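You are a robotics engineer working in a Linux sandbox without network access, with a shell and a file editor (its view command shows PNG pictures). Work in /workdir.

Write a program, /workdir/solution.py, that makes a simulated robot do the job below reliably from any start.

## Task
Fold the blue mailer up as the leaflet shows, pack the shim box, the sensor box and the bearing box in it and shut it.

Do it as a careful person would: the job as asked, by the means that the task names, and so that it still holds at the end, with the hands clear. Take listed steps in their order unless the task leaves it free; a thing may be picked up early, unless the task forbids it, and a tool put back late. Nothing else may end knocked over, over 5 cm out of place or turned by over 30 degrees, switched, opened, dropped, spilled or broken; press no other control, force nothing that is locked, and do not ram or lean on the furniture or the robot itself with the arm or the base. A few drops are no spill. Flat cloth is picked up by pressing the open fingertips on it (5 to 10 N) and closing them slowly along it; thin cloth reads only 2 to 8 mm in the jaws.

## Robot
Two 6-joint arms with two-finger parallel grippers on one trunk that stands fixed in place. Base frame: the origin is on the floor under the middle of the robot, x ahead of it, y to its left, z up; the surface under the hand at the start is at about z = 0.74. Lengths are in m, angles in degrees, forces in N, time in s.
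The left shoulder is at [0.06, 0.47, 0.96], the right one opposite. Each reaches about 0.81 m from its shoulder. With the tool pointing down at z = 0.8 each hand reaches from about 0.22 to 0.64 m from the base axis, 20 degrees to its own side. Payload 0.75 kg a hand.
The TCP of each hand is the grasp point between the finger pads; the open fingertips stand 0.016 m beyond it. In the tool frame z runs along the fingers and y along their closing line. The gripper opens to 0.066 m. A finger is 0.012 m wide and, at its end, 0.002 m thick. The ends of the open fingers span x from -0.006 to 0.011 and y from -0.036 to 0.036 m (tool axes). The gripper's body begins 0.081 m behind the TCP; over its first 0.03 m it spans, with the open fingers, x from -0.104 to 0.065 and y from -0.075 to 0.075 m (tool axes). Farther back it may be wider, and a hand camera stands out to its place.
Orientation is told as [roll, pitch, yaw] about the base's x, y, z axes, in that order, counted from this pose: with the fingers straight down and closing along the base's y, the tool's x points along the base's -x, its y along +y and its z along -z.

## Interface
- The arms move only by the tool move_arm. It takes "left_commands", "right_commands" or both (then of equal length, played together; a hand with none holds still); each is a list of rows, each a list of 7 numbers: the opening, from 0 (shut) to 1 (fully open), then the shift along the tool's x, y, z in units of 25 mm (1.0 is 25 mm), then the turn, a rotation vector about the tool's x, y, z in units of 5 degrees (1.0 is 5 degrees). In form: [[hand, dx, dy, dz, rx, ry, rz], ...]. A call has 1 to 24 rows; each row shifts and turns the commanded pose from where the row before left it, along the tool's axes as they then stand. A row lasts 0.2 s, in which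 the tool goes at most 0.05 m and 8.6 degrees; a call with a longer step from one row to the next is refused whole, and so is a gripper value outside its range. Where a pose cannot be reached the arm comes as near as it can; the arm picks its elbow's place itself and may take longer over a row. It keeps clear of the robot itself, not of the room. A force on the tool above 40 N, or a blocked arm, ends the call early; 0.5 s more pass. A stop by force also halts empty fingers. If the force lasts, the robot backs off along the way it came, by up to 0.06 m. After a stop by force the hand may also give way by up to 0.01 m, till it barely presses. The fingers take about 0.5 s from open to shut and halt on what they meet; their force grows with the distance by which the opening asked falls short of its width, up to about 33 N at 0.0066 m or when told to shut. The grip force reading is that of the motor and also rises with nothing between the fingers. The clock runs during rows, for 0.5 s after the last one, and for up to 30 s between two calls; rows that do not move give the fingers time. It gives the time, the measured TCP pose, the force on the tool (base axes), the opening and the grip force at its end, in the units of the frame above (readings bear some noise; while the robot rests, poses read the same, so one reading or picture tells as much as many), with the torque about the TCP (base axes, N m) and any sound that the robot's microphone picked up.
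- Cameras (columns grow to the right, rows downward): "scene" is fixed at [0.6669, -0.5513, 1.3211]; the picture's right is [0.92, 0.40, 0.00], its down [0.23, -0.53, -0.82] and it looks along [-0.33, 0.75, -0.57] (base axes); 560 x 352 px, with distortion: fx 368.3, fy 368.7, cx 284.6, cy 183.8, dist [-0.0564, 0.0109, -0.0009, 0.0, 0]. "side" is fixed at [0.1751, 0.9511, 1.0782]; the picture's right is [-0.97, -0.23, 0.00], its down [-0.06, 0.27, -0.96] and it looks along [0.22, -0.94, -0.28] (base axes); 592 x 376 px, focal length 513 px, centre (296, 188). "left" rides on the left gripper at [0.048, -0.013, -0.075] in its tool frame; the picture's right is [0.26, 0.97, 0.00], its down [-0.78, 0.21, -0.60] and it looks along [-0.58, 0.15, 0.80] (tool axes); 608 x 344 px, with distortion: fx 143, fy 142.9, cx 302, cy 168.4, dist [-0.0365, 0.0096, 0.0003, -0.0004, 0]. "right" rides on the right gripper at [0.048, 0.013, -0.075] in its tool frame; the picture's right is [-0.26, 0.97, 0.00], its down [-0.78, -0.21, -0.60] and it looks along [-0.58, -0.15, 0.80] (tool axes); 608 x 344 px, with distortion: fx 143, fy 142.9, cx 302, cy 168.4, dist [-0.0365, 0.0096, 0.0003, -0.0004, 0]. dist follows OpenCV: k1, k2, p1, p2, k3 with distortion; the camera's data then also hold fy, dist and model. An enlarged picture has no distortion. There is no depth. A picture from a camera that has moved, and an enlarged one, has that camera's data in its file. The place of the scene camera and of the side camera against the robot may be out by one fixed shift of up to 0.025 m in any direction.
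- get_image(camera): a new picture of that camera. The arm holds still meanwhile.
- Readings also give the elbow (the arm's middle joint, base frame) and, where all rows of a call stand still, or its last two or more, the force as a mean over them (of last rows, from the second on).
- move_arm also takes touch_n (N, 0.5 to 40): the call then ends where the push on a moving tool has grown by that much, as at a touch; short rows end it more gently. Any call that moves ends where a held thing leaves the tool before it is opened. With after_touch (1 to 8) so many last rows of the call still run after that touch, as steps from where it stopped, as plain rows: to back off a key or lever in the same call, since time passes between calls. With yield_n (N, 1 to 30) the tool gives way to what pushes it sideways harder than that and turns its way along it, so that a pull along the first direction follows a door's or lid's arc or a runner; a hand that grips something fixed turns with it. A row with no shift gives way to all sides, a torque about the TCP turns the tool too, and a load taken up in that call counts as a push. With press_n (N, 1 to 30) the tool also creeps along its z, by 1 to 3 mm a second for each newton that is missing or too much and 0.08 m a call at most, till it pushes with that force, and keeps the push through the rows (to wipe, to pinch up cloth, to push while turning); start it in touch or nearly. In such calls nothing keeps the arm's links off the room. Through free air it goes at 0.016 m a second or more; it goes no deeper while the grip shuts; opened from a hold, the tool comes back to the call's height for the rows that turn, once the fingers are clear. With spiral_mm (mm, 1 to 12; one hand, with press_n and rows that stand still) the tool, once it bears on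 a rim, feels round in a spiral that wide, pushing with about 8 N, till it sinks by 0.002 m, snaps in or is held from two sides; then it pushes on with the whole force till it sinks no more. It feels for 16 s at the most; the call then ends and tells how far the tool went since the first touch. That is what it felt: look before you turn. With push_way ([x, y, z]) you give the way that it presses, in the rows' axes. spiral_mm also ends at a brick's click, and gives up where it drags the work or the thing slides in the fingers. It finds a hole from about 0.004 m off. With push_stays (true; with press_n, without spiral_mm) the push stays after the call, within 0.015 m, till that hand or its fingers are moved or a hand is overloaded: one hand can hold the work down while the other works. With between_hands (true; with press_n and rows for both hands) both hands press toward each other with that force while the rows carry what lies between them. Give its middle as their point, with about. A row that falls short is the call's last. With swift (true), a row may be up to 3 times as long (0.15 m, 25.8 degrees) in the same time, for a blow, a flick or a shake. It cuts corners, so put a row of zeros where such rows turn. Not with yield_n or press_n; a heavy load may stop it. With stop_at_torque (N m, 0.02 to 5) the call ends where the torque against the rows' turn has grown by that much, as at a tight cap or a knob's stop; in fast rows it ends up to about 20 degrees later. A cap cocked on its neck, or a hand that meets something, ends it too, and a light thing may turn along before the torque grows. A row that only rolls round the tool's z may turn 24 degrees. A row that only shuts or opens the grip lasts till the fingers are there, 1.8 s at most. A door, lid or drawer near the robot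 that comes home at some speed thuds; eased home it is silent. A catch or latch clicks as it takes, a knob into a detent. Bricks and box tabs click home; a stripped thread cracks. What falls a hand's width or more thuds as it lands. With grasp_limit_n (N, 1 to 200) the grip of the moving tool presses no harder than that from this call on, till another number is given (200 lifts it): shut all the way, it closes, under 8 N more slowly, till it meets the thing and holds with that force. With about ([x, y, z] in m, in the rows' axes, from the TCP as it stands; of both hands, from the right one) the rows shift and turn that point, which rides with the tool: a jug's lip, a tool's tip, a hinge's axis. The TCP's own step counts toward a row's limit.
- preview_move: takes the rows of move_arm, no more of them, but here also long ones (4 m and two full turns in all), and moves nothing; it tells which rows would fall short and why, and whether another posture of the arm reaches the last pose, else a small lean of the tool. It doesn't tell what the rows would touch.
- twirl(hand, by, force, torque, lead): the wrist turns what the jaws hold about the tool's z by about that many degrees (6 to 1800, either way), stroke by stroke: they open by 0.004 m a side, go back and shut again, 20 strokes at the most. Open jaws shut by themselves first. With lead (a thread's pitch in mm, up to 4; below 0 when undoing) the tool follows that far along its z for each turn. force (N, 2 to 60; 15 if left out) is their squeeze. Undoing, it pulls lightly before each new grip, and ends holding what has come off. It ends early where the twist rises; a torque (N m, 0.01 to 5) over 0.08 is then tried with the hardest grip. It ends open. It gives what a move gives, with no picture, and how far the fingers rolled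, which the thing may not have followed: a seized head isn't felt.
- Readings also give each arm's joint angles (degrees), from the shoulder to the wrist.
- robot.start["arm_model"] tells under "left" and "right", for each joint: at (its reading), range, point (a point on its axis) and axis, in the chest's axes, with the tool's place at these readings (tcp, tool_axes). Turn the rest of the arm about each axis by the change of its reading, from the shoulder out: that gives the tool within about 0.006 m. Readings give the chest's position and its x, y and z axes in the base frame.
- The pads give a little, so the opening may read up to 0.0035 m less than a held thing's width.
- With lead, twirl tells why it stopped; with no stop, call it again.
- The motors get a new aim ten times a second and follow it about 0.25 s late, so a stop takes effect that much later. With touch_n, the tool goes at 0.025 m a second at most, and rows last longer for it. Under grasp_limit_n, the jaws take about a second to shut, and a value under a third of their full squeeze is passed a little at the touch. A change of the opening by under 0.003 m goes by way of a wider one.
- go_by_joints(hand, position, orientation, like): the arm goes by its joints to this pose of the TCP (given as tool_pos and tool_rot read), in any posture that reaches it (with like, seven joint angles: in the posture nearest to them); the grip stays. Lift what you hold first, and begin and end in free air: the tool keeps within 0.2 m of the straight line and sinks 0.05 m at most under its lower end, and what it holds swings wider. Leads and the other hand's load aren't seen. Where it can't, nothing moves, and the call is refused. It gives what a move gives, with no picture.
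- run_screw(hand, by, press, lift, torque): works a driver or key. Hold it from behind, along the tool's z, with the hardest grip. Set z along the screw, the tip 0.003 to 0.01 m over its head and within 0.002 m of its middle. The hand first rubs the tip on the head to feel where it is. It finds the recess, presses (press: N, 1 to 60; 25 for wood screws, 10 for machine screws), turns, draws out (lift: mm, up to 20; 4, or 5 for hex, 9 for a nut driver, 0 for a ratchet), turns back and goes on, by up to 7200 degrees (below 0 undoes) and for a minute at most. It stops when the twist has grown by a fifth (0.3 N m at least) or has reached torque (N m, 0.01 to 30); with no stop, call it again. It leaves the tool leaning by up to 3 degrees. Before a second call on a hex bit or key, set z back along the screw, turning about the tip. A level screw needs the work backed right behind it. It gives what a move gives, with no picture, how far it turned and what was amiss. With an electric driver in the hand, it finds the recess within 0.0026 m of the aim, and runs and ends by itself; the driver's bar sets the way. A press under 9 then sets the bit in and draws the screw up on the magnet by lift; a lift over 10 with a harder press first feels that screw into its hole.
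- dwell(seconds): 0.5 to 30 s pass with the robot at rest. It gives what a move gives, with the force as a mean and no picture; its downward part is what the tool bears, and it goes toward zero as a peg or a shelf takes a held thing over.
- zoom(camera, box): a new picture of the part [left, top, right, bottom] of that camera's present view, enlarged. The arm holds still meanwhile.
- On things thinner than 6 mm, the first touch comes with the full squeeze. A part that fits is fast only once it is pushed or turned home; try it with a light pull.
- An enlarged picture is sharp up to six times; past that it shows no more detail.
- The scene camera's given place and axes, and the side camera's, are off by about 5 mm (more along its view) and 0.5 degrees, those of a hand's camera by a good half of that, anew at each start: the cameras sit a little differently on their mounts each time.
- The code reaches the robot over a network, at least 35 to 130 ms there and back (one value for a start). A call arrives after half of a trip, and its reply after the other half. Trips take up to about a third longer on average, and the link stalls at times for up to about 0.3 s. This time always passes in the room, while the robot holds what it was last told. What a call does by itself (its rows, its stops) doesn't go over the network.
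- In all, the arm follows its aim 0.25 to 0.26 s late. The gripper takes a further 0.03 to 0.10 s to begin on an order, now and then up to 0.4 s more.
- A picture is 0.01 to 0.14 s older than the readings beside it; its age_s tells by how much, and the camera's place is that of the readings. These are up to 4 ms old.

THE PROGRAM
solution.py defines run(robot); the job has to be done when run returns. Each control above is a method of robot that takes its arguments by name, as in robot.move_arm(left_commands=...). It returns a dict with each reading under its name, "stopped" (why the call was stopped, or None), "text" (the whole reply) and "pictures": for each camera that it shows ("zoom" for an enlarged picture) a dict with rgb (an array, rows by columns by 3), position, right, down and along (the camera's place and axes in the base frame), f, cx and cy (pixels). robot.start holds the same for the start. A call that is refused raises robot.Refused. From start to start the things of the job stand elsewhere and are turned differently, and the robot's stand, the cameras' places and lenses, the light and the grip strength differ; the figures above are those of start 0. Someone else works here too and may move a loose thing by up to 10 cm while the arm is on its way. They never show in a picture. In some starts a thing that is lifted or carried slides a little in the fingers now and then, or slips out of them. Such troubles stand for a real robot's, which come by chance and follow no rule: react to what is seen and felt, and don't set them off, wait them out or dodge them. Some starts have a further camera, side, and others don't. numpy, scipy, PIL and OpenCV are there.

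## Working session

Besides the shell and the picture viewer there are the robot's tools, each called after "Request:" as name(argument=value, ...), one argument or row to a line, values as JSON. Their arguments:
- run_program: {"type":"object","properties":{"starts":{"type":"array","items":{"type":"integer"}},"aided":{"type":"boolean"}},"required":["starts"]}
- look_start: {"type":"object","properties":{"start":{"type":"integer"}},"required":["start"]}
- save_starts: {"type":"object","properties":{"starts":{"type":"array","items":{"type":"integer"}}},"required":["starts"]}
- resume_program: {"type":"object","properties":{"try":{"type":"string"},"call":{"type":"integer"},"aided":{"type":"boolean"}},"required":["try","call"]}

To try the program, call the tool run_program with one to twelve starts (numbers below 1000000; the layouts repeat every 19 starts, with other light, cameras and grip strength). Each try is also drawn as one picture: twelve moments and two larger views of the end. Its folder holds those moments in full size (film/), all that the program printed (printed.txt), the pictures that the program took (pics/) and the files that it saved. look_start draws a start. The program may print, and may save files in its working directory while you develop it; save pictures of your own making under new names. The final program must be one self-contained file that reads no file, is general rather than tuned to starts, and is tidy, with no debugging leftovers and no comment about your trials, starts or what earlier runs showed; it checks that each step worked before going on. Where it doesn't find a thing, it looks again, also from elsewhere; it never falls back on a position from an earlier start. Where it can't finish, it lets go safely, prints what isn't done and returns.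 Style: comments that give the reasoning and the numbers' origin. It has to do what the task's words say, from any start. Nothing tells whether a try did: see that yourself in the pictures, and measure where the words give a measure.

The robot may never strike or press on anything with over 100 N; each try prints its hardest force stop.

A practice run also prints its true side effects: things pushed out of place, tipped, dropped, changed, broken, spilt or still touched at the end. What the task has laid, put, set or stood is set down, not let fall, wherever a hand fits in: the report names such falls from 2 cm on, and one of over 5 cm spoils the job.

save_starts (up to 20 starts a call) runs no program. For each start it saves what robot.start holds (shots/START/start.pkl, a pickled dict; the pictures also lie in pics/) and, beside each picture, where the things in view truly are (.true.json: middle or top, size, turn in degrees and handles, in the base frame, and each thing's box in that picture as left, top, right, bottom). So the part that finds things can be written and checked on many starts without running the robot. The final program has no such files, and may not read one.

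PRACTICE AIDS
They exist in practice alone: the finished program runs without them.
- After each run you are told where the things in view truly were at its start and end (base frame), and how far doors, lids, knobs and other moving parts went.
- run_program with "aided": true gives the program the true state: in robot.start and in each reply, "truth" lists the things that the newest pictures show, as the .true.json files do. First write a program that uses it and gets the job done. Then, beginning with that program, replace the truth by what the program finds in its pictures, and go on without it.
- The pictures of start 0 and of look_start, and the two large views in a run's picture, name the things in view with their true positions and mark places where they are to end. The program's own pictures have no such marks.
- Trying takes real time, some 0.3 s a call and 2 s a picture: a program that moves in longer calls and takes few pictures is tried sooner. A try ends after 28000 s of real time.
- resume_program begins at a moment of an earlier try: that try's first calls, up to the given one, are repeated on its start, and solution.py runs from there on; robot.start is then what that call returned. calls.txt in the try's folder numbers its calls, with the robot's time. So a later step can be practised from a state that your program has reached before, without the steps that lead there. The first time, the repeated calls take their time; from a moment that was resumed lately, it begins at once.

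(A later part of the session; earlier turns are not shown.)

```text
truly, parts that move: blue mailer right outer wall turns from 90 (shut) to 0 (open) degrees: -0 at the start, -0 to 2.5 on the way, 0.3 at the end; blue mailer front wall turns from 90 (shut) to 0 (open) degrees: -0 at the start, -0 to 148.6 on the way, 69.2 at the end; blue mailer back wall turns from 90 (shut) to 0 (open) degrees: -0 at the start, -0 to 149.1 on the way, 85.7 at the end; blue mailer right front ear turns from 90 (shut) to 0 (open) degrees: -0 at the start, -34 to 172 on the way, 102.1 at the end; blue mailer right back ear turns from 90 (shut) to 0 (open) degrees: 0 at the start, -18.7 to 172 on the way, 101.5 at the end; blue mailer right wall top turns from 90 (shut) to 0 (open) degrees: 0 at the start, 0 to 0.3 on the way, 0.1 at the end; blue mailer right inner wall turns from 90 (shut) to 0 (open) degrees: 0 at the start, -0.1 to 0 on the way, -0.1 at the end; blue mailer left outer wall turns from 90 (shut) to 0 (open) degrees: -0 at the start, -5.3 to 91.1 on the way, 53.5 at the end
On the way to the left wall latched: a move was stopped: stopped in row 7 (left hand): the force on the tool passed its limit at 40 N (the readings are from after the stop)
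On the way to the left wall latched: a move was stopped: stopped in row 7 (left hand): the force on the tool passed its limit at 40 N (the readings are from after the stop)

start 31: the program ran to its end; ended at 732 s after 397 calls; force stops 0; side effects: none; picture: runs/076_start31/film.png
truly, at the start (base frame, m): blue mailer middle [0.238, 0.156, 0.741], turned -77.0 degrees; shim box middle [0.516, 0.374, 0.748], turned -112.0 degrees; blue mailer inside top [0.242, 0.157, 0.743], turned -77.0 degrees; sensor box middle [0.324, 0.417, 0.748], turned 104.0 degrees; bearing box middle [0.242, -0.336, 0.748], turned 69.0 degrees; blue mailer right wall top middle [0.276, -0.009, 0.741], turned to 0.0 degrees (shut 90.0, open 0.0); blue mailer right outer wall middle [0.267, 0.03, 0.741], turned to -0.0 degrees (shut 90.0, open 0.0); blue mailer right inner wall middle [0.284, -0.048, 0.741], turned to 0.0 degrees (shut 90.0, open 0.0); blue mailer right back ear middle [0.353, 0.064, 0.741], turned to 0.0 degrees (shut 90.0, open 0.0); blue mailer left lid wing middle [0.394, 0.303, 0.741], turned to 0.0 degrees (shut 90.0, open 0.0); blue mailer right front ear middle [0.174, 0.024, 0.741], turned to -0.0 degrees (shut 90.0, open 0.0); blue mailer left back ear middle [0.302, 0.289, 0.741], turned to 0.0 degrees (shut 90.0, open 0.0); blue mailer left inner wall middle [0.192, 0.36, 0.741], turned to 0.0 degrees (shut 90.0, open 0.0); blue mailer right lid wing middle [0.442, 0.09, 0.741], turned to 0.0 degrees (shut 90.0, open 0.0); blue mailer left wall top middle [0.201, 0.322, 0.741], turned to 0.0 degrees (shut 90.0, open 0.0); blue mailer back wall middle [0.329, 0.177, 0.741], turned to -0.0 degrees (shut 90.0, open 0.0)
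truly, at the end (base frame, m): blue mailer middle [0.41, 0.008, 0.741], turned -79.0 degrees; shim box middle [0.505, 0.438, 0.748], turned 179.0 degrees; blue mailer inside top [0.414, 0.009, 0.743], turned -79.0 degrees; sensor box middle [0.324, 0.417, 0.748], turned 104.0 degrees; bearing box middle [0.286, -0.381, 0.748], turned 0.0 degrees; blue mailer left inner wall middle [0.371, 0.203, 0.781], turned to 8.3 degrees (shut 90.0, open 0.0); blue mailer left wall top middle [0.377, 0.173, 0.757], turned to 19.4 degrees (shut 90.0, open 0.0); blue mailer left front ear middle [0.321, 0.107, 0.775], turned to -13.8 degrees (shut 90.0, open 0.0); blue mailer right inner wall middle [0.451, -0.197, 0.742], turned to -0.0 degrees (shut 90.0, open 0.0); blue mailer right wall top middle [0.444, -0.159, 0.742], turned to 0.2 degrees (shut 90.0, open 0.0); blue mailer right front ear middle [0.39, -0.083, 0.78], turned to 101.6 degrees (shut 90.0, open 0.0); blue mailer left outer wall middle [0.385, 0.135, 0.748], turned to 10.8 degrees (shut 90.0, open 0.0); blue mailer right outer wall middle [0.436, -0.119, 0.742], turned to 0.0 degrees (shut 90.0, open 0.0); blue mailer left back ear middle [0.454, 0.133, 0.776], turned to 20.1 degrees (shut 90.0, open 0.0); blue mailer right back ear middle [0.48, -0.065, 0.784], turned to 101.6 degrees (shut 90.0, open 0.0); blue mailer right lid wing middle [0.564, -0.072, 0.84], turned to 1.1 degrees (shut 90.0, open 0.0)
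truly, parts that move: blue mailer right wall top turns from 90 (shut) to 0 (open) degrees: 0 at the start, 0 to 0.3 on the way, 0.2 at the end; blue mailer right outer wall turns from 90 (shut) to 0 (open) degrees: -0 at the start, -0.1 to 1 on the way, 0 at the end; blue mailer right inner wall turns from 90 (shut) to 0 (open) degrees: 0 at the start, 0 to 0 on the way, -0 at the end; blue mailer right back ear turns from 90 (shut) to 0 (open) degrees: 0 at the start, -22 to 172 on the way, 101.6 at the end; blue mailer left lid wing turns from 90 (shut) to 0 (open) degrees: 0 at the start, -1.4 to 0.2 on the way, -1.1 at the end; blue mailer right front ear turns from 90 (shut) to 0 (open) degrees: -0 at the start, -32.3 to 172 on the way, 101.6 at the end; blue mailer left back ear turns from 90 (shut) to 0 (open) degrees: 0 at the start, -35.5 to 46.5 on the way, 20.1 at the end; blue mailer left inner wall turns from 90 (shut) to 0 (open) degrees: 0 at the start, -0.1 to 23 on the way, 8.3 at the end
```

```bash
cd /workdir; for k in 19 20 22 23; do echo "=== $k"; grep -v "^  box #" runs/076_start$k/out.txt | cut -c1-170 | grep -E "STAGE|MISHAP|seen|END|boxes|Error" ; done
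```

```text
=== 19
STAGE the blank at the work place (0) #28 t34 at(281,150,-21)
  seen #71 stray 0.04 met 656 moved [-15  18  -5] err [-0.3  0.3  0.1] 
STAGE the blank at the work place (1) #71 t90 at(334,11,-4)
  seen #83 stray 0.04 met 638 moved [0 0 0] err [-0.4  0.   0.1] 
STAGE the back wall raised (0) #83 t106 at(346,1,-1)
  seen #88 stray 0.02 met 167 moved [-1 -1  0] err [-1.2 -0.6 -0.1] 
  seen #122 stray 0.02 met 525 moved [-1  0  2] err [-0.7 -0.1  0.1] Lbe11:-11
STAGE the back wall upright (0) #122 t173 at(406,4,1)
  seen #168 stray 0.04 met 415 moved [-1  2  3] err [-0.4 -0.3  0. ] Lbe-14:+6
STAGE the front wall raised (0) #168 t250 at(400,7,5)
  seen #173 stray 0.10 met 245 moved [0 0 0] err [-0.5 -0.7  0. ] Rbe-22:+20
  seen #207 stray 0.03 met 448 moved [ 5 -6  2] err [-0.4 -0.2  0. ] 
STAGE the front wall upright (0) #207 t320 at(417,-4,7)
  seen #257 stray 0.03 met 399 moved [35 13 -3] err [-0.7  0.6 -0. ] Lfe-14:+21 Rfe-19:+20
  seen #260 stray 0.03 met 425 moved [ 0 -1  0] err [-0.5 -0.2  0.1] Lfe-14:+21 Rfe-19:+22
STAGE the left ears in (0) #260 t408 at(454,7,4)
  seen #291 stray 0.05 met 345 moved [-20 -63  21] err [-0.5  0.6  0.1] Lbe-14:+116 Rfe-19:+18
  seen #294 stray 0.03 met 343 moved [-1  0  0] err [-0.8  0.5 -0.2] Lfe-11:+111 Lbe-14:+116 Rfe-19:+22
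STAGE the right ears in (0) #294 t487 at(437,-57,24)
MISHAP #306 the bearing box is not in the jaws in park:1521 pick:1482
  seen #316 stray 0.03 met 387 moved [0 1 0] err [-0.7  1.1 -0.1] Lfe-11:+111 Lbe-14:+116
STAGE the right ears in (1) #316 t518 at(437,-57,24)
MISHAP #328 the bearing box is not in the jaws in park:1521 pick:1482
  seen #338 stray 0.03 met 372 moved [0 0 0] err [-1.   0.8 -0.1] Lfe-11:+110 Lbe-14:+116
STAGE the right ears in (2) #338 t550 at(437,-57,24)
MISHAP #342 a move was stopped: out of reach in fold_ears:1199 enter_floor:1146 travel:768
  seen #351 stray 0.03 met 343 moved [0 0 0] err [-0.7  0.7 -0.1] Lfe-11:+110 Lbe-14:+116
STAGE the right ears in (3) #351 t574 at(437,-57,24)
    work_through(rig, mailer, boxes)
    stage(rig, mailer, boxes, what, attempt)
    if rig.robot.last['clock']>TR.get('until',1500) or attempt>2: raise SystemError('enough')
SystemError: enough
END t574 M(435,-57,0 y24 t0) Lwing=0 Rwing=1
  boxes [('shim', [97, 507, 8], -50, 0), ('sens', [235, 439, 8], 155, 0), ('bear', [-42, -314, 8], 154, 0)]
=== 20
STAGE the blank at the work place (0) #28 t34 at(298,-21,28)
  seen #55 stray 0.03 met 633 moved [-9 -6  5] err [-0.2 -0.7 -0. ] 
STAGE the back wall raised (0) #55 t70 at(335,-3,4)
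  seen #60 stray 0.01 met 171 moved [-1  0  0] err [-0.7 -0.7  0.1] 
  seen #94 stray 0.02 met 521 moved [ 1 -3  2] err [ 0.  -0.2 -0. ] Lbe11:-11
STAGE the back wall upright (0) #94 t139 at(408,2,5)
  seen #141 stray 0.03 met 420 moved [-2  1  3] err [-0.5 -0.1  0. ] Lbe-13:+7 Rbe-21:+19
STAGE the front wall raised (0) #141 t216 at(403,5,9)
  seen #146 stray 0.03 met 261 moved [ 0 -1  0] err [-0.8 -1.4 -0. ] Rbe-21:+19
  seen #179 stray 0.03 met 440 moved [ 7 -5 -2] err [ 0.1 -0.2 -0.1] Lfe10:-4 Rbe-21:+14
STAGE the front wall upright (0) #179 t284 at(417,-1,6)
  seen #242 stray 0.03 met 359 moved [ 9  3 -5] err [-0.   0.1 -0. ] Lfe-13:+18 Rbe-21:+5
STAGE the left ears in (0) #242 t383 at(427,0,1)
  seen #285 stray 0.03 met 461 moved [ 1 -2 -1] err [0.1 0.4 0. ] 
STAGE the right ears in (0) #285 t472 at(428,-2,0)
  seen #316 stray 0.03 met 455 moved [0 1 0] err [-0.   0.2 -0. ] Rfe101:+10 Rbe102:-7
STAGE the left wall latched (0) #316 t549 at(428,-1,0)
  seen #325 stray 0.03 met 223 moved [0 1 0] err [-0.4 -0.  -0. ] Rfe101:+10 Rbe102:-7
  seen #353 stray 0.06 met 215 moved [0 0 0] err [-0.7  0.5  0.1] Ltop8:-5 Rfe101:+10 Rbe102:-5
  seen #370 stray 0.03 met 490 moved [ 1 -1  0] err [-0.4  0.5  0.2] Ltop80:-10 Lin99:+4 Rfe101:+10 Rbe102:-6
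STAGE the right wall latched (0) #370 t643 at(429,-1,0)
  seen #379 stray 0.02 met 207 moved [ 1 -1  0] err [ 0.3  0.5 -0. ] Ltop80:-10 Lin99:+4
  seen #406 stray 0.05 met 255 moved [1 0 0] err [ 0.7 -1.1  0. ] Ltop80:-10 Lin99:+4 Rtop10:-8 Rin11:+7
  seen #423 stray 0.04 met 520 moved [-1  2  0] err [-0.1  0.5  0.2] Ltop80:-10 Lin99:+4 Rout90:+5 Rtop80:-13 Rin99:+5
STAGE the shim box packed (0) #423 t736 at(429,-0,0)
  seen #445 stray 0.07 met 528 moved [ 1 -1  0] err [-0.4  0.7  0.2] Ltop80:-10 Lin99:+4 Rout90:+5 Rtop80:-13 Rin99:+5
STAGE the sensor box packed (0) #445 t770 at(430,-1,0)
MISHAP #449 a move was stopped: stopped in row 2 (left hand): the force on the tool passed its limit at 45 N (the readings are from after the stop) in pack:1534 pick:1474
  seen #460 stray 0.07 met 534 moved [0 0 0] err [-0.   0.4  0.2] Ltop80:-10 Lin99:+4 Rout90:+5 Rtop80:-13 Rin99:+5
STAGE the sensor box packed (1) #460 t796 at(430,-1,0)
  seen #483 stray 0.06 met 522 moved [-2  1  1] err [-0.5  0.4  0.3] Ltop80:-10 Lin99:+4 Rout90:+5 Rtop80:-13 Rin99:+5
STAGE the bearing box packed (0) #483 t832 at(428,-0,1)
  seen #504 stray 0.04 met 503 moved [0 0 0] err [-0.3  0.4  0.4] Ltop80:-10 Lin99:+4 Rout90:+5 Rtop80:-13 Rin99:+5
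STAGE the lid shut (0) #504 t867 at(428,-0,1)
  seen #532 stray 0.10 met 596 moved [-7  1  0] err [-0.5  0.4  0.2] Lwing102:-9 Ltop80:-10 Lin99:+4 Rwing102:-14 Rout90:+5 Rtop80:-13 Rin99:+5
  seen #552 stray 0.08 met 570 moved [-4  4 -2] err [0.2 0.1 0.5] Lwing101:-12 Ltop80:-9 Lin99:+4 Rwing102:-15 Rout90:+4 Rtop80:-13 Rin99:+5
END t996 M(416,2,0 y0 t0) Lwing=101 Rwing=102
  boxes [('shim', [3, 0, 11], 1, 0), ('sens', [-8, -1, 27], -88, 0), ('bear', [-10, 1, 44], 1, 0)]
=== 22
STAGE the blank at the work place (0) #28 t37 at(295,40,-14)
MISHAP #58 the sensor box has slipped out of the jaws in park:1523 set_down:1492
  seen #69 stray 0.02 met 605 moved [0 0 0] err [-0.5  0.2 -0.1] 
STAGE the blank at the work place (1) #69 t94 at(294,40,-14)
  seen #93 stray 0.02 met 640 moved [-3  5 -1] err [ 0.   0.3 -0. ] 
STAGE the back wall raised (0) #93 t132 at(342,5,-1)
  seen #98 stray 0.01 met 173 moved [ 0 -1  0] err [-0.3 -0.7 -0.2] 
  seen #132 stray 0.01 met 541 moved [-1 -1  3] err [-0.2  0.2  0. ] Lbe10:-10
STAGE the back wall upright (0) #132 t204 at(406,2,2)
  seen #178 stray 0.02 met 413 moved [-2  2  4] err [-0.2 -0.6  0. ] Lbe-15:+11
STAGE the front wall raised (0) #178 t285 at(399,6,6)
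  seen #183 stray 0.02 met 247 moved [1 0 0] err [ 0.6 -0.6  0.2] Rbe-22:+17
  seen #216 stray 0.02 met 461 moved [ 6 -6 -2] err [-0.2  0.8  0.1] Rbe-22:+9
STAGE the front wall upright (0) #216 t358 at(418,-4,3)
  seen #264 stray 0.02 met 413 moved [ 6  2 -5] err [-0.5  1.  -0.2] Lfe-13:+22
STAGE the left ears in (0) #264 t445 at(425,-4,-1)
  seen #295 stray 0.03 met 345 moved [-1  0  1] err [0.1 0.1 0.1] 
STAGE the right ears in (0) #295 t524 at(424,-4,-0)
  seen #326 stray 0.03 met 393 moved [-1  1  0] err [ 0.2  0.2 -0. ] 
STAGE the left wall latched (0) #326 t604 at(423,-3,-0)
  seen #335 stray 0.02 met 219 moved [0 0 0] err [-0.6  0.   0.1] Rbe102:-4
  seen #361 stray 0.03 met 213 moved [ 1 -1  0] err [0.8 0.3 0.1] Ltop7:-5
  seen #380 stray 0.03 met 436 moved [-1 -1  0] err [-0.6  1.   0.6] Ltop81:-11 Lin98:+5
STAGE the right wall latched (0) #380 t706 at(424,-5,-1)
  seen #389 stray 0.02 met 194 moved [ 0 -1  0] err [-0.9  0.8  0.1] Ltop81:-11 Lin98:+5
  seen #414 stray 0.02 met 255 moved [0 1 0] err [ 0.5 -0.6  0. ] Ltop81:-11 Lin98:+5 Rtop12:-7 Rin10:+6
  seen #431 stray 0.02 met 512 moved [0 3 1] err [-0.8  0.4 -0.1] Ltop81:-12 Lin98:+5 Rtop81:-9 Rin99:+5
STAGE the shim box packed (0) #431 t804 at(424,-2,-1)
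  seen #451 stray 0.05 met 519 moved [0 0 0] err [-1.   0.2 -0. ] Ltop81:-12 Lin98:+5 Rtop81:-9 Rin99:+5
STAGE the sensor box packed (0) #451 t841 at(424,-2,-1)
MISHAP #462 the sensor box is not in the jaws in pack:1534 pick:1482
  seen #473 stray 0.07 met 450 moved [ 0 -1  0] err [-1.4 -0.5 -0.1] Ltop81:-12 Lin98:+5 Rwing1:-6 Rtop81:-9 Rin99:+5
STAGE the sensor box packed (1) #473 t879 at(424,-3,-1)
  seen #495 stray 0.07 met 450 moved [-5  2  1] err [-1.   0.  -0.2] Ltop81:-12 Lin98:+5 Rwing1:-7 Rtop81:-9 Rin99:+5
STAGE the bearing box packed (0) #495 t916 at(418,-0,1)
  seen #515 stray 0.03 met 519 moved [1 0 0] err [-0.3  0.3 -0. ] Ltop81:-12 Lin98:+5 Rtop81:-9 Rin99:+5
STAGE the lid shut (0) #515 t950 at(419,0,1)
  seen #544 stray 0.07 met 590 moved [-8  0  0] err [-0.3  0.1  0. ] Lwing102:-12 Ltop81:-12 Lin98:+6 Rwing103:-15 Rtop81:-9 Rin99:+5
  seen #563 stray 0.04 met 485 moved [-3 -4 -9] err [-0.8 -0.1  0.3] Lwing102:-11 Ltop82:-12 Lin98:+6 Rwing102:-14 Rtop81:-9 Rin99:+5
STAGE the lid shut (1) #563 t1085 at(408,-4,-8)
  seen #566 stray 0.04 met 501 moved [0 0 0] err [-0.3  0.3  0. ] Lwing102:-13 Ltop82:-12 Lin98:+6 Rwing102:-13 Rtop81:-9 Rin99:+5
  seen #585 stray 0.05 met 609 moved [-4  6  0] err [0.1 0.2 0.1] Lwing102:-15 Ltop82:-12 Lin98:+6 Rwing102:-16 Rtop81:-9 Rin99:+5
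END t1134 M(407,0,0 y-9 t0) Lwing=102 Rwing=102
  boxes [('shim', [5, -1, 11], 1, 0), ('sens', [-9, 3, 27], 91, 0), ('bear', [-9, 3, 44], -179, 0)]
=== 23
STAGE the blank at the work place (0) #28 t36 at(324,52,-12)
MISHAP #52 the bearing box is not in the jaws in park:1521 pick:1482
  seen #63 stray 0.02 met 623 moved [0 1 0] err [ 0.1  0.6 -0.2] 
STAGE the blank at the work place (1) #63 t83 at(324,53,-12)
  seen #95 stray 0.02 met 630 moved [-1  5 -1] err [ 0.3  0.7 -0. ] 
STAGE the back wall raised (0) #95 t127 at(345,5,-1)
  seen #100 stray 0.01 met 166 moved [ 0 -1  0] err [ 0.7 -0.4  0.1] 
  seen #134 stray 0.01 met 506 moved [ 3 -2  1] err [-0.1  0.7  0. ] Lbe11:-11
STAGE the back wall upright (0) #134 t197 at(407,3,-0)
  seen #180 stray 0.04 met 339 moved [-1  1  3] err [ 0.  -0.3 -0. ] Lbe-13:+9 Rbe-21:+18 Rwing0:+10
STAGE the front wall raised (0) #180 t275 at(401,6,3)
  seen #185 stray 0.02 met 256 moved [1 0 0] err [ 0.7 -0.2  0. ] Rbe-21:+18 Rwing0:+10
  seen #217 stray 0.02 met 417 moved [ 4 -6 -1] err [ 0.2 -0.6 -0. ] Rbe-21:+8 Rwing0:+5
STAGE the front wall upright (0) #217 t343 at(415,-3,2)
  seen #265 stray 0.02 met 414 moved [16  6 -9] err [-0.4  1.  -0.1] Lfe-0:+7
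STAGE the left ears in (0) #265 t427 at(431,2,-7)
  seen #296 stray 0.02 met 428 moved [1 0 0] err [ 0.2  0.9 -0.2] 
STAGE the right ears in (0) #296 t505 at(432,2,-7)
  seen #327 stray 0.03 met 338 moved [-1 -2  0] err [ 0.1 -0.2 -0.2] 
STAGE the left wall latched (0) #327 t582 at(431,0,-7)
  seen #336 stray 0.02 met 183 moved [-1  0  0] err [-1.  -0.8 -0.3] lid-16:-8
  seen #362 stray 0.04 met 210 moved [ 2  0 -1] err [-0.1  0.9 -0.2] Ltop13:-9 Lin9:+9
  seen #379 stray 0.03 met 422 moved [-1  0  1] err [-0.8  0.5  0.3] Ltop80:-12 Lin99:+5
STAGE the right wall latched (0) #379 t677 at(431,0,-8)
  seen #388 stray 0.02 met 179 moved [1 0 0] err [-0.2  1.   0.1] lid-16:-12 Ltop80:-12 Lin99:+5
  seen #415 stray 0.01 met 319 moved [1 1 0] err [1.6 0.4 0.1] Ltop80:-12 Lin99:+5 Rin3:+10
  seen #420 stray 0.03 met 419 moved [-3  1  0] err [-0.4  0.6 -0.1] Lwing0:-4 Ltop80:-12 Lin99:+5 Rtop11:-7 Rin3:+7
STAGE the right wall latched (1) #420 t744 at(431,2,-8)
  seen #429 stray 0.01 met 185 moved [1 0 0] err [0.2 0.5 0.1] lid-16:-12 Lwing0:-4 Ltop80:-12 Lin99:+5 Rwing1:+8 Rin3:+8
MISHAP #435 a move was stopped: stopped in row 4 (right hand): the force on the tool passed its limit at 40 N (the readings are from after the stop) in fold_side:1351 cur
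  seen #446 stray 0.02 met 427 moved [ 0 -1  0] err [-0.1  0.  -0.1] Ltop80:-12 Lin99:+5 Rwing1:+9 Rtop11:-6 Rin3:+6
STAGE the right wall latched (2) #446 t786 at(431,1,-8)
  seen #455 stray 0.01 met 194 moved [1 0 0] err [0.1 0.2 0. ] lid-16:-13 Ltop80:-12 Lin99:+5 Rwing1:+9 Rin3:+7
  seen #467 stray 0.03 met 261 moved [1 1 0] err [ 2.1  0.1 -0.3] Ltop80:-12 Lin99:+5 Rtop15:-11 Rin6:+10
  seen #484 stray 0.05 met 453 moved [-5  3  1] err [-1.3  0.5 -0.2] Ltop80:-12 Lin99:+5 Rtop80:-11 Rin99:+4
STAGE the shim box packed (0) #484 t861 at(428,5,-8)
  seen #507 stray 0.07 met 444 moved [1 0 0] err [-1.1  0.1 -0. ] Ltop80:-12 Lin99:+5 Rtop80:-11 Rin99:+4
STAGE the sensor box packed (0) #507 t900 at(429,5,-8)
  seen #529 stray 0.06 met 450 moved [-3  1  1] err [-0.8  0.4  0.2] Ltop80:-12 Lin99:+5 Rwing1:+7 Rtop80:-11 Rin99:+4
STAGE the bearing box packed (0) #529 t936 at(426,6,-7)
  seen #550 stray 0.05 met 458 moved [0 0 0] err [-0.7  0.2  0.2] Ltop80:-12 Lin99:+5 Rwing1:+10 Rtop80:-11 Rin99:+4
STAGE the lid shut (0) #550 t969 at(426,6,-7)
  seen #578 stray 0.22 met 403 moved [-77  20   3] err [-0.1  0.5 -0.4] lid2:-4 Lwing1:+99 Ltop80:-12 Lin99:+5 Rwing1:+99 Rtop80:-11
  seen #581 stray 0.23 met 506 moved [-79  19   3] err [-2.8 -0.3 -0.1] lid2:+23 Lwing1:+101 Ltop80:-12 Lin99:+5 Rwing1:+95 Rtop80:-11
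  seen #584 stray 0.21 met 501 moved [-79  20   3] err [-2.5  0.3 -0.2] lid2:+23 tuck1:-6 Lwing1:+96 Ltop80:-12 Lin99:+5 Rwing1:+97 Rtop80:-11
MISHAP #584 the mailer cannot be made out in close_up:1616 survey:912
  seen #589 stray 0.11 met 522 moved [-77  20   3] err [-0.7  0.7  0.1] lid2:+98 Lwing1:+99 Ltop80:-12 Lin99:+5 Rwing1:+99 Rtop80:-11
  seen #592 stray 0.09 met 527 moved [0 0 0] err [-0.8  0.6 -0.2] Lwing1:+98 Ltop80:-12 Lin99:+5 Rwing1:+98 Rtop80:-11 Rin99:+4
END t1071 M(354,35,0 y-4 t0) Lwing=1 Rwing=1
  boxes [('shim', [7, 0, 11], -179, 0), ('sens', [-9, 5, 27], -88, 0), ('bear', [-12, -9, 44], -179, 0)]
```

```bash
cd /workdir && for k in 24 25 26 27 28 29 30 31; do echo "=== $k"; grep -v "^  box #" runs/076_start$k/out.txt | cut -c1-150 | grep -E "STAGE|MISHAP|seen|END" | sed -E 's/stray [0-9.]+ met [0-9]+ //; s/err \[[^]]*\]//; s/STAGE the //; s/a move was stopped: //' | awk '/seen/{ if ($0 ~ /moved \[ ?-?[0-2] +-?[0-2] +-?[01]\]/ && $0 !~ /[0-9]:[+-][0-9][0-9]/) next} {print}'; done
```

```text
=== 24
blank at the work place (0) #28 t37 at(329,-32,1)
back wall raised (0) #80 t105 at(346,-2,0)
  seen #119 moved [ 1 -3 -2]  Lbe21:-20
back wall upright (0) #119 t177 at(408,3,-2)
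  seen #165 moved [-34  -4  34]  lid0:-6 Lbe10:-7
back wall upright (1) #168 t262 at(352,7,32)
MISHAP #173 out of reach in overbend:1108 hold_floor:1028 hold:789
back wall upright (2) #183 t288 at(352,7,32)
MISHAP #188 out of reach in overbend:1108 hold_floor:1028 hold:789
back wall upright (3) #199 t316 at(352,7,32)
END t316 M(349,1,1 y31 t0) Lwing=1 Rwing=0
=== 25
blank at the work place (0) #28 t35 at(279,7,38)
  seen #65 moved [-13  -4   6]  
blank at the work place (1) #65 t85 at(333,-4,6)
back wall raised (0) #103 t135 at(343,-0,0)
  seen #152 moved [-1 -1  1]  Lbe11:-11
back wall upright (0) #152 t219 at(407,2,1)
  seen #211 moved [-2  2  4]  Lbe-17:+16
front wall raised (0) #211 t313 at(401,6,5)
  seen #229 moved [1 0 0]  Rbe-22:+20
  seen #263 moved [ 6 -5 -2]  Rbe-22:+14
front wall upright (0) #263 t399 at(417,-4,3)
  seen #325 moved [36 15 -3]  Lfe-12:+21
  seen #328 moved [ 0 -1  0]  Lfe-12:+18
left ears in (0) #328 t502 at(458,7,0)
  seen #376 moved [-17 -48  20]  Lbe-14:+117
  seen #379 moved [ -6 -21  -1]  Lfe-9:+109
right ears in (0) #379 t600 at(443,-63,19)
MISHAP #391 the sensor box is not in the jaws in park:1521 pick:1482
  seen #401 moved [0 0 0]  Lfe-9:+109
right ears in (1) #401 t631 at(443,-63,19)
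MISHAP #404 the left hand cannot reach [412. -44. 874.] in fold_ears:1199 enter_floor:1146 travel:768
END t640 M(444,-60,0 y20 t0) F=87 B=80 lid=-16 tuck=-1 Rwing=1
=== 26
blank at the work place (0) #28 t35 at(266,51,-8)
back wall raised (0) #79 t100 at(345,4,-1)
  seen #116 moved [ 0 -1  0]  Lbe12:-10
back wall upright (0) #116 t167 at(409,-0,-1)
  seen #162 moved [-2  2  4]  Lbe-15:+11 Rbe-22:+20
front wall raised (0) #162 t244 at(402,3,3)
  seen #167 moved [0 0 0]  Rbe-22:+20
  seen #200 moved [ 8 -8 -4]  Lfe11:-4 Rbe-22:+17
front wall upright (0) #200 t312 at(417,-5,-1)
  seen #249 moved [34 16 -3]  Lfe-12:+18
  seen #252 moved [ 0 -1  0]  Lfe-12:+17
left ears in (0) #252 t398 at(454,7,-4)
  seen #283 moved [ 78 -26   0]  lid-16:+7 Lfe-12:+112
  seen #286 moved [ 47 -49 -10]  lid-16:+11 tuck-1:+9 Lfe-12:+108 Ltop0:+5 Rfe-14:+12 Rwing1:-16
  seen #289 moved [ 43 -32 -30]  lid-16:-6 Lfe-12:+114 Ltop0:+11 Lin-0:+10 Rfe-14:+16 Rwing1:-6
  seen #292 moved [-4 -2  1]  Lfe-12:+115 Lbe-15:+115 Lout-0:+38 Ltop0:+9 Lin-0:+8 Rfe-14:+17
right ears in (0) #292 t484 at(490,-28,-33)
MISHAP #301 out of reach in fold_ears:1202 fold_ear:1193 overfold:1173 travel:768
  seen #313 moved [-26  -8   6]  Lfe-12:+115 Lbe-15:+115 Lout0:+18
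right ears in (1) #313 t524 at(464,-21,-27)
MISHAP #323 out of reach in fold_ears:1202 fold_ear:1193 overfold:1173 travel:768
  seen #334 moved [-16   1   2]  Lfe-12:+115 Lbe-15:+114
right ears in (2) #334 t565 at(450,-12,-24)
MISHAP #344 out of reach in fold_ears:1202 fold_ear:1193 overfold:1173 travel:768
  seen #355 moved [-14   4   1]  Lfe-12:+116 Lbe-15:+114
right ears in (3) #355 t607 at(439,-3,-23)
END t607 M(437,1,1 y-23 t0) Lwing=0 Rwing=1
=== 27
blank at the work place (0) #28 t35 at(264,26,-7)
  seen #86 moved [-4  4 -1]  
back wall raised (0) #86 t116 at(343,3,-1)
  seen #101 moved [ 1 -3  0]  
  seen #135 moved [ 2 -3 -1]  Lbe13:-12
back wall upright (0) #135 t199 at(410,1,-2)
  seen #195 moved [-2  2  4]  Lbe-17:+18 Rbe-22:+20
front wall raised (0) #195 t297 at(402,5,3)
  seen #200 moved [ 1 -1  0]  Rbe-22:+20
  seen #208 moved [ 2 -4  0]  Lfe5:-5 Rbe-22:+20
  seen #243 moved [ 8 -5  0]  Rbe-22:+14
front wall upright (0) #243 t381 at(419,-0,3)
  seen #293 moved [ 7  4 -5]  Lfe-14:+25 Lwing0:+4 Rfe-19:+13 Rbe-22:+6
left ears in (0) #293 t469 at(428,-1,-3)
  seen #324 moved [0 0 0]  Lfe-12:+115 Rfe-19:+10
right ears in (0) #324 t545 at(429,-1,-2)
  seen #369 moved [0 0 0]  Lfe-12:+115 Rfe102:+8 Rbe103:-7
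left wall latched (0) #369 t645 at(429,-2,-2)
  seen #378 moved [0 0 0]  Lfe-12:+115 Rfe102:+9 Rbe103:-7
  seen #404 moved [0 0 0]  Ltop24:-19 Lin11:+18 Rfe102:+8 Rbe103:-5
  seen #421 moved [ 0 -2  1]  Lfe-13:+103 Ltop81:-11 Lin98:+5 Rfe102:+6
right wall latched (0) #421 t740 at(429,-3,-2)
  seen #446 moved [ 1 -1  0]  Lfe-11:+101 Ltop81:-11 Lin98:+5 Rfe102:+5
  seen #473 moved [1 0 1]  Lfe-10:+100 Ltop81:-11 Lin98:+5 Rtop12:-9 Rin12:+7
  seen #500 moved [ 0 -2 -1]  Lfe-14:+104 Ltop81:-11 Lin98:+5 Rfe102:+4 Rbe91:+6 Rtop35:+4
right wall latched (1) #500 t869 at(431,-7,-1)
MISHAP #528 stopped in row 7 (right hand): the force on the tool passed its limit at 40 N (the readings are from after the stop) i
  seen #539 moved [11 18 -1]  Lfe-20:+110 Ltop81:-11 Lin98:+5 Rtop35:+5
right wall latched (2) #539 t938 at(442,11,-2)
MISHAP #569 stopped in row 6 (right hand): the force on the tool passed its limit at 40 N (the readings are from after the stop) i
  seen #580 moved [ 8 19  0]  Lfe-18:+108 Ltop81:-11 Lin98:+5 Rfe98:+7 Rtop31:+7 Rin66:-6
right wall latched (3) #580 t1008 at(451,30,-2)
END t1008 M(448,29,1 y-3 t1) Lwing=1 Rwing=1
=== 28
blank at the work place (0) #28 t37 at(295,92,-13)
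  seen #70 moved [-7 11 -2]  
back wall raised (0) #70 t91 at(341,10,-2)
  seen #110 moved [ -4  -6 -12]  Lbe31:-29
back wall raised (1) #110 t163 at(397,3,-14)
  seen #115 moved [0 0 0]  Lbe31:-28
  seen #125 moved [-1  2  0]  Lbe32:-28
  seen #135 moved [0 1 0]  Lbe32:-28
  seen #146 moved [ 0  0 -1]  Lbe32:-28
MISHAP #155 the ear of the back wall would not lift in raise_wall:1085
  seen #166 moved [ 1 -1  0]  Lbe32:-27
back wall raised (2) #166 t233 at(397,5,-15)
  seen #171 moved [-1  1  0]  Lbe32:-27
  seen #183 moved [-3  2  1]  Lbe19:-12
MISHAP #202 out of reach in raise_wall:1088 lean_on:993
  seen #212 moved [-16  -6  -2]  Lbe30:-23
back wall raised (3) #212 t299 at(377,6,-16)
END t299 M(379,10,0 y-15 t0) F=0
=== 29
blank at the work place (0) #28 t34 at(261,-87,6)
  seen #78 moved [-6 -6  1]  
back wall raised (0) #78 t114 at(341,-3,1)
  seen #92 moved [ 1 -3 -1]  
  seen #133 moved [ 2 -4  1]  Lbe13:-13
back wall upright (0) #133 t208 at(409,0,1)
  seen #180 moved [-1  2  4]  Lbe-16:+12 Rbe-21:+19
front wall raised (0) #180 t287 at(403,4,5)
  seen #185 moved [1 0 0]  Rbe-21:+19
  seen #217 moved [ 6 -6 -2]  Rbe-21:+12
front wall upright (0) #217 t356 at(416,-3,3)
  seen #265 moved [ 22   7 -12]  
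front wall upright (1) #265 t440 at(441,1,-9)
  seen #314 moved [ 7  3 -5]  Lfe-13:+18
left ears in (0) #314 t525 at(451,-1,-14)
MISHAP #332 the left hand cannot reach [615. 155. 856.] in fold_ears:1202 fold_ear:1193 overfold:1173 travel:768
END t583 M(451,-6,0 y-14 t0) F=87 B=77 lid=-16 tuck=0 Rwing=1
=== 30
blank at the work place (0) #28 t37 at(288,52,-3)
  seen #66 moved [-3  2  1]  
back wall raised (0) #66 t91 at(343,3,0)
  seen #111 moved [ 1 -6  1]  Lbe14:-13
back wall upright (0) #111 t174 at(408,-1,1)
  seen #157 moved [-2  1  4]  Lbe-15:+11 Rbe-18:+13
front wall raised (0) #157 t256 at(401,-1,5)
  seen #162 moved [0 0 0]  Rbe-18:+13
  seen #196 moved [ 6 -4 -1]  Rbe-18:+5
front wall upright (0) #196 t329 at(415,-1,4)
  seen #244 moved [ 5  3 -3]  Lfe-13:+22
left ears in (0) #244 t416 at(420,-0,1)
  seen #275 moved [-1 -2  0]  Lfe-11:+113 Lwing1:-5
right ears in (0) #275 t496 at(419,-2,1)
  seen #306 moved [-1  1  0]  Lfe-11:+113 Rfe102:+7
left wall latched (0) #306 t576 at(418,-2,1)
  seen #315 moved [0 0 0]  lid-16:-10 Lfe-11:+113 Rfe102:+7 Rbe102:-7
  seen #343 moved [0 0 0]  F74:+4 Ltop17:-12 Lin16:+11 Rfe102:+6 Rbe102:-5
  seen #369 moved [2 1 0]  Lfe-12:+115 Lwing1:-7 Lin64:+9 Rfe102:+5 Rbe102:-5
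left wall latched (1) #369 t684 at(420,-1,1)
MISHAP #383 stopped in row 7 (left hand): the force on the tool passed its limit at 40 N (the readings are from after the stop) in
  seen #394 moved [ 1 -2  0]  Lfe-14:+116 Ltop63:-33 Lin5:+55 Rfe102:+5 Rbe102:-6
left wall latched (2) #394 t731 at(421,-3,1)
MISHAP #408 stopped in row 7 (left hand): the force on the tool passed its limit at 40 N (the readings are from after the stop) in
  seen #419 moved [ 2 -1  0]  Lfe-12:+115 Lwing1:-8 Ltop63:-34 Lin23:+37 Rfe102:+4 Rbe102:-5
left wall latched (3) #419 t777 at(423,-4,1)
END t777 M(429,-9,0 y0 t0) Lwing=1 Rwing=1
=== 31
blank at the work place (0) #28 t36 at(236,157,13)
  seen #75 moved [-7  9  1]  
back wall raised (0) #75 t115 at(339,7,2)
  seen #113 moved [ 2 -2  2]  Lbe11:-10
back wall upright (0) #113 t185 at(410,1,3)
  seen #159 moved [-1  3  4]  Lbe-18:+18
front wall raised (0) #159 t265 at(403,5,7)
  seen #164 moved [ 0 -1  0]  Rbe-22:+17
  seen #196 moved [ 6 -5 -1]  Rbe-21:+17
front wall upright (0) #196 t334 at(415,-2,6)
  seen #244 moved [12  5 -6]  Lfe-13:+23 Rbe-21:+17
left ears in (0) #244 t420 at(428,0,0)
  seen #275 moved [-18   7  11]  Lfe-11:+111 Lbe20:+80
right ears in (0) #275 t498 at(409,8,12)
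  seen #306 moved [-2  2  0]  Lfe-11:+112 Lbe20:+80 Rfe102:+8
left wall latched (0) #306 t576 at(407,9,12)
  seen #315 moved [0 1 0]  Lfe-11:+112 Rfe102:+8
  seen #342 moved [2 0 0]  Ltop17:-11 Lin8:+14 Rfe102:+8
  seen #347 moved [-2 -2  0]  Lfe-14:+114 Lbe20:+80 Ltop17:-10 Lin8:+16 Rfe102:+9
left wall latched (1) #347 t643 at(408,9,12)
  seen #356 moved [ 1 -1  0]  Lfe-14:+114 Ltop17:-10 Lin8:+15 Rfe102:+9
  seen #367 moved [1 0 0]  Ltop19:-13 Lin8:+15 Rfe102:+9
  seen #372 moved [-1  2  0]  Lfe-14:+115 Lbe20:+80 Ltop19:-11 Lin8:+18 Rfe102:+9
left wall latched (2) #372 t687 at(408,9,12)
  seen #381 moved [ 1 -1  0]  Lfe-14:+115 Ltop19:-11 Lin8:+16 Rfe102:+10
  seen #392 moved [1 0 0]  Ltop19:-11 Lin8:+15 Rfe102:+9
  seen #397 moved [-1  1  0]  Lfe-14:+115 Lbe20:+80 Ltop19:-10 Lin8:+17 Rfe102:+9
left wall latched (3) #397 t732 at(409,9,12)
END t732 M(410,8,0 y11 t0) Rwing=1
```

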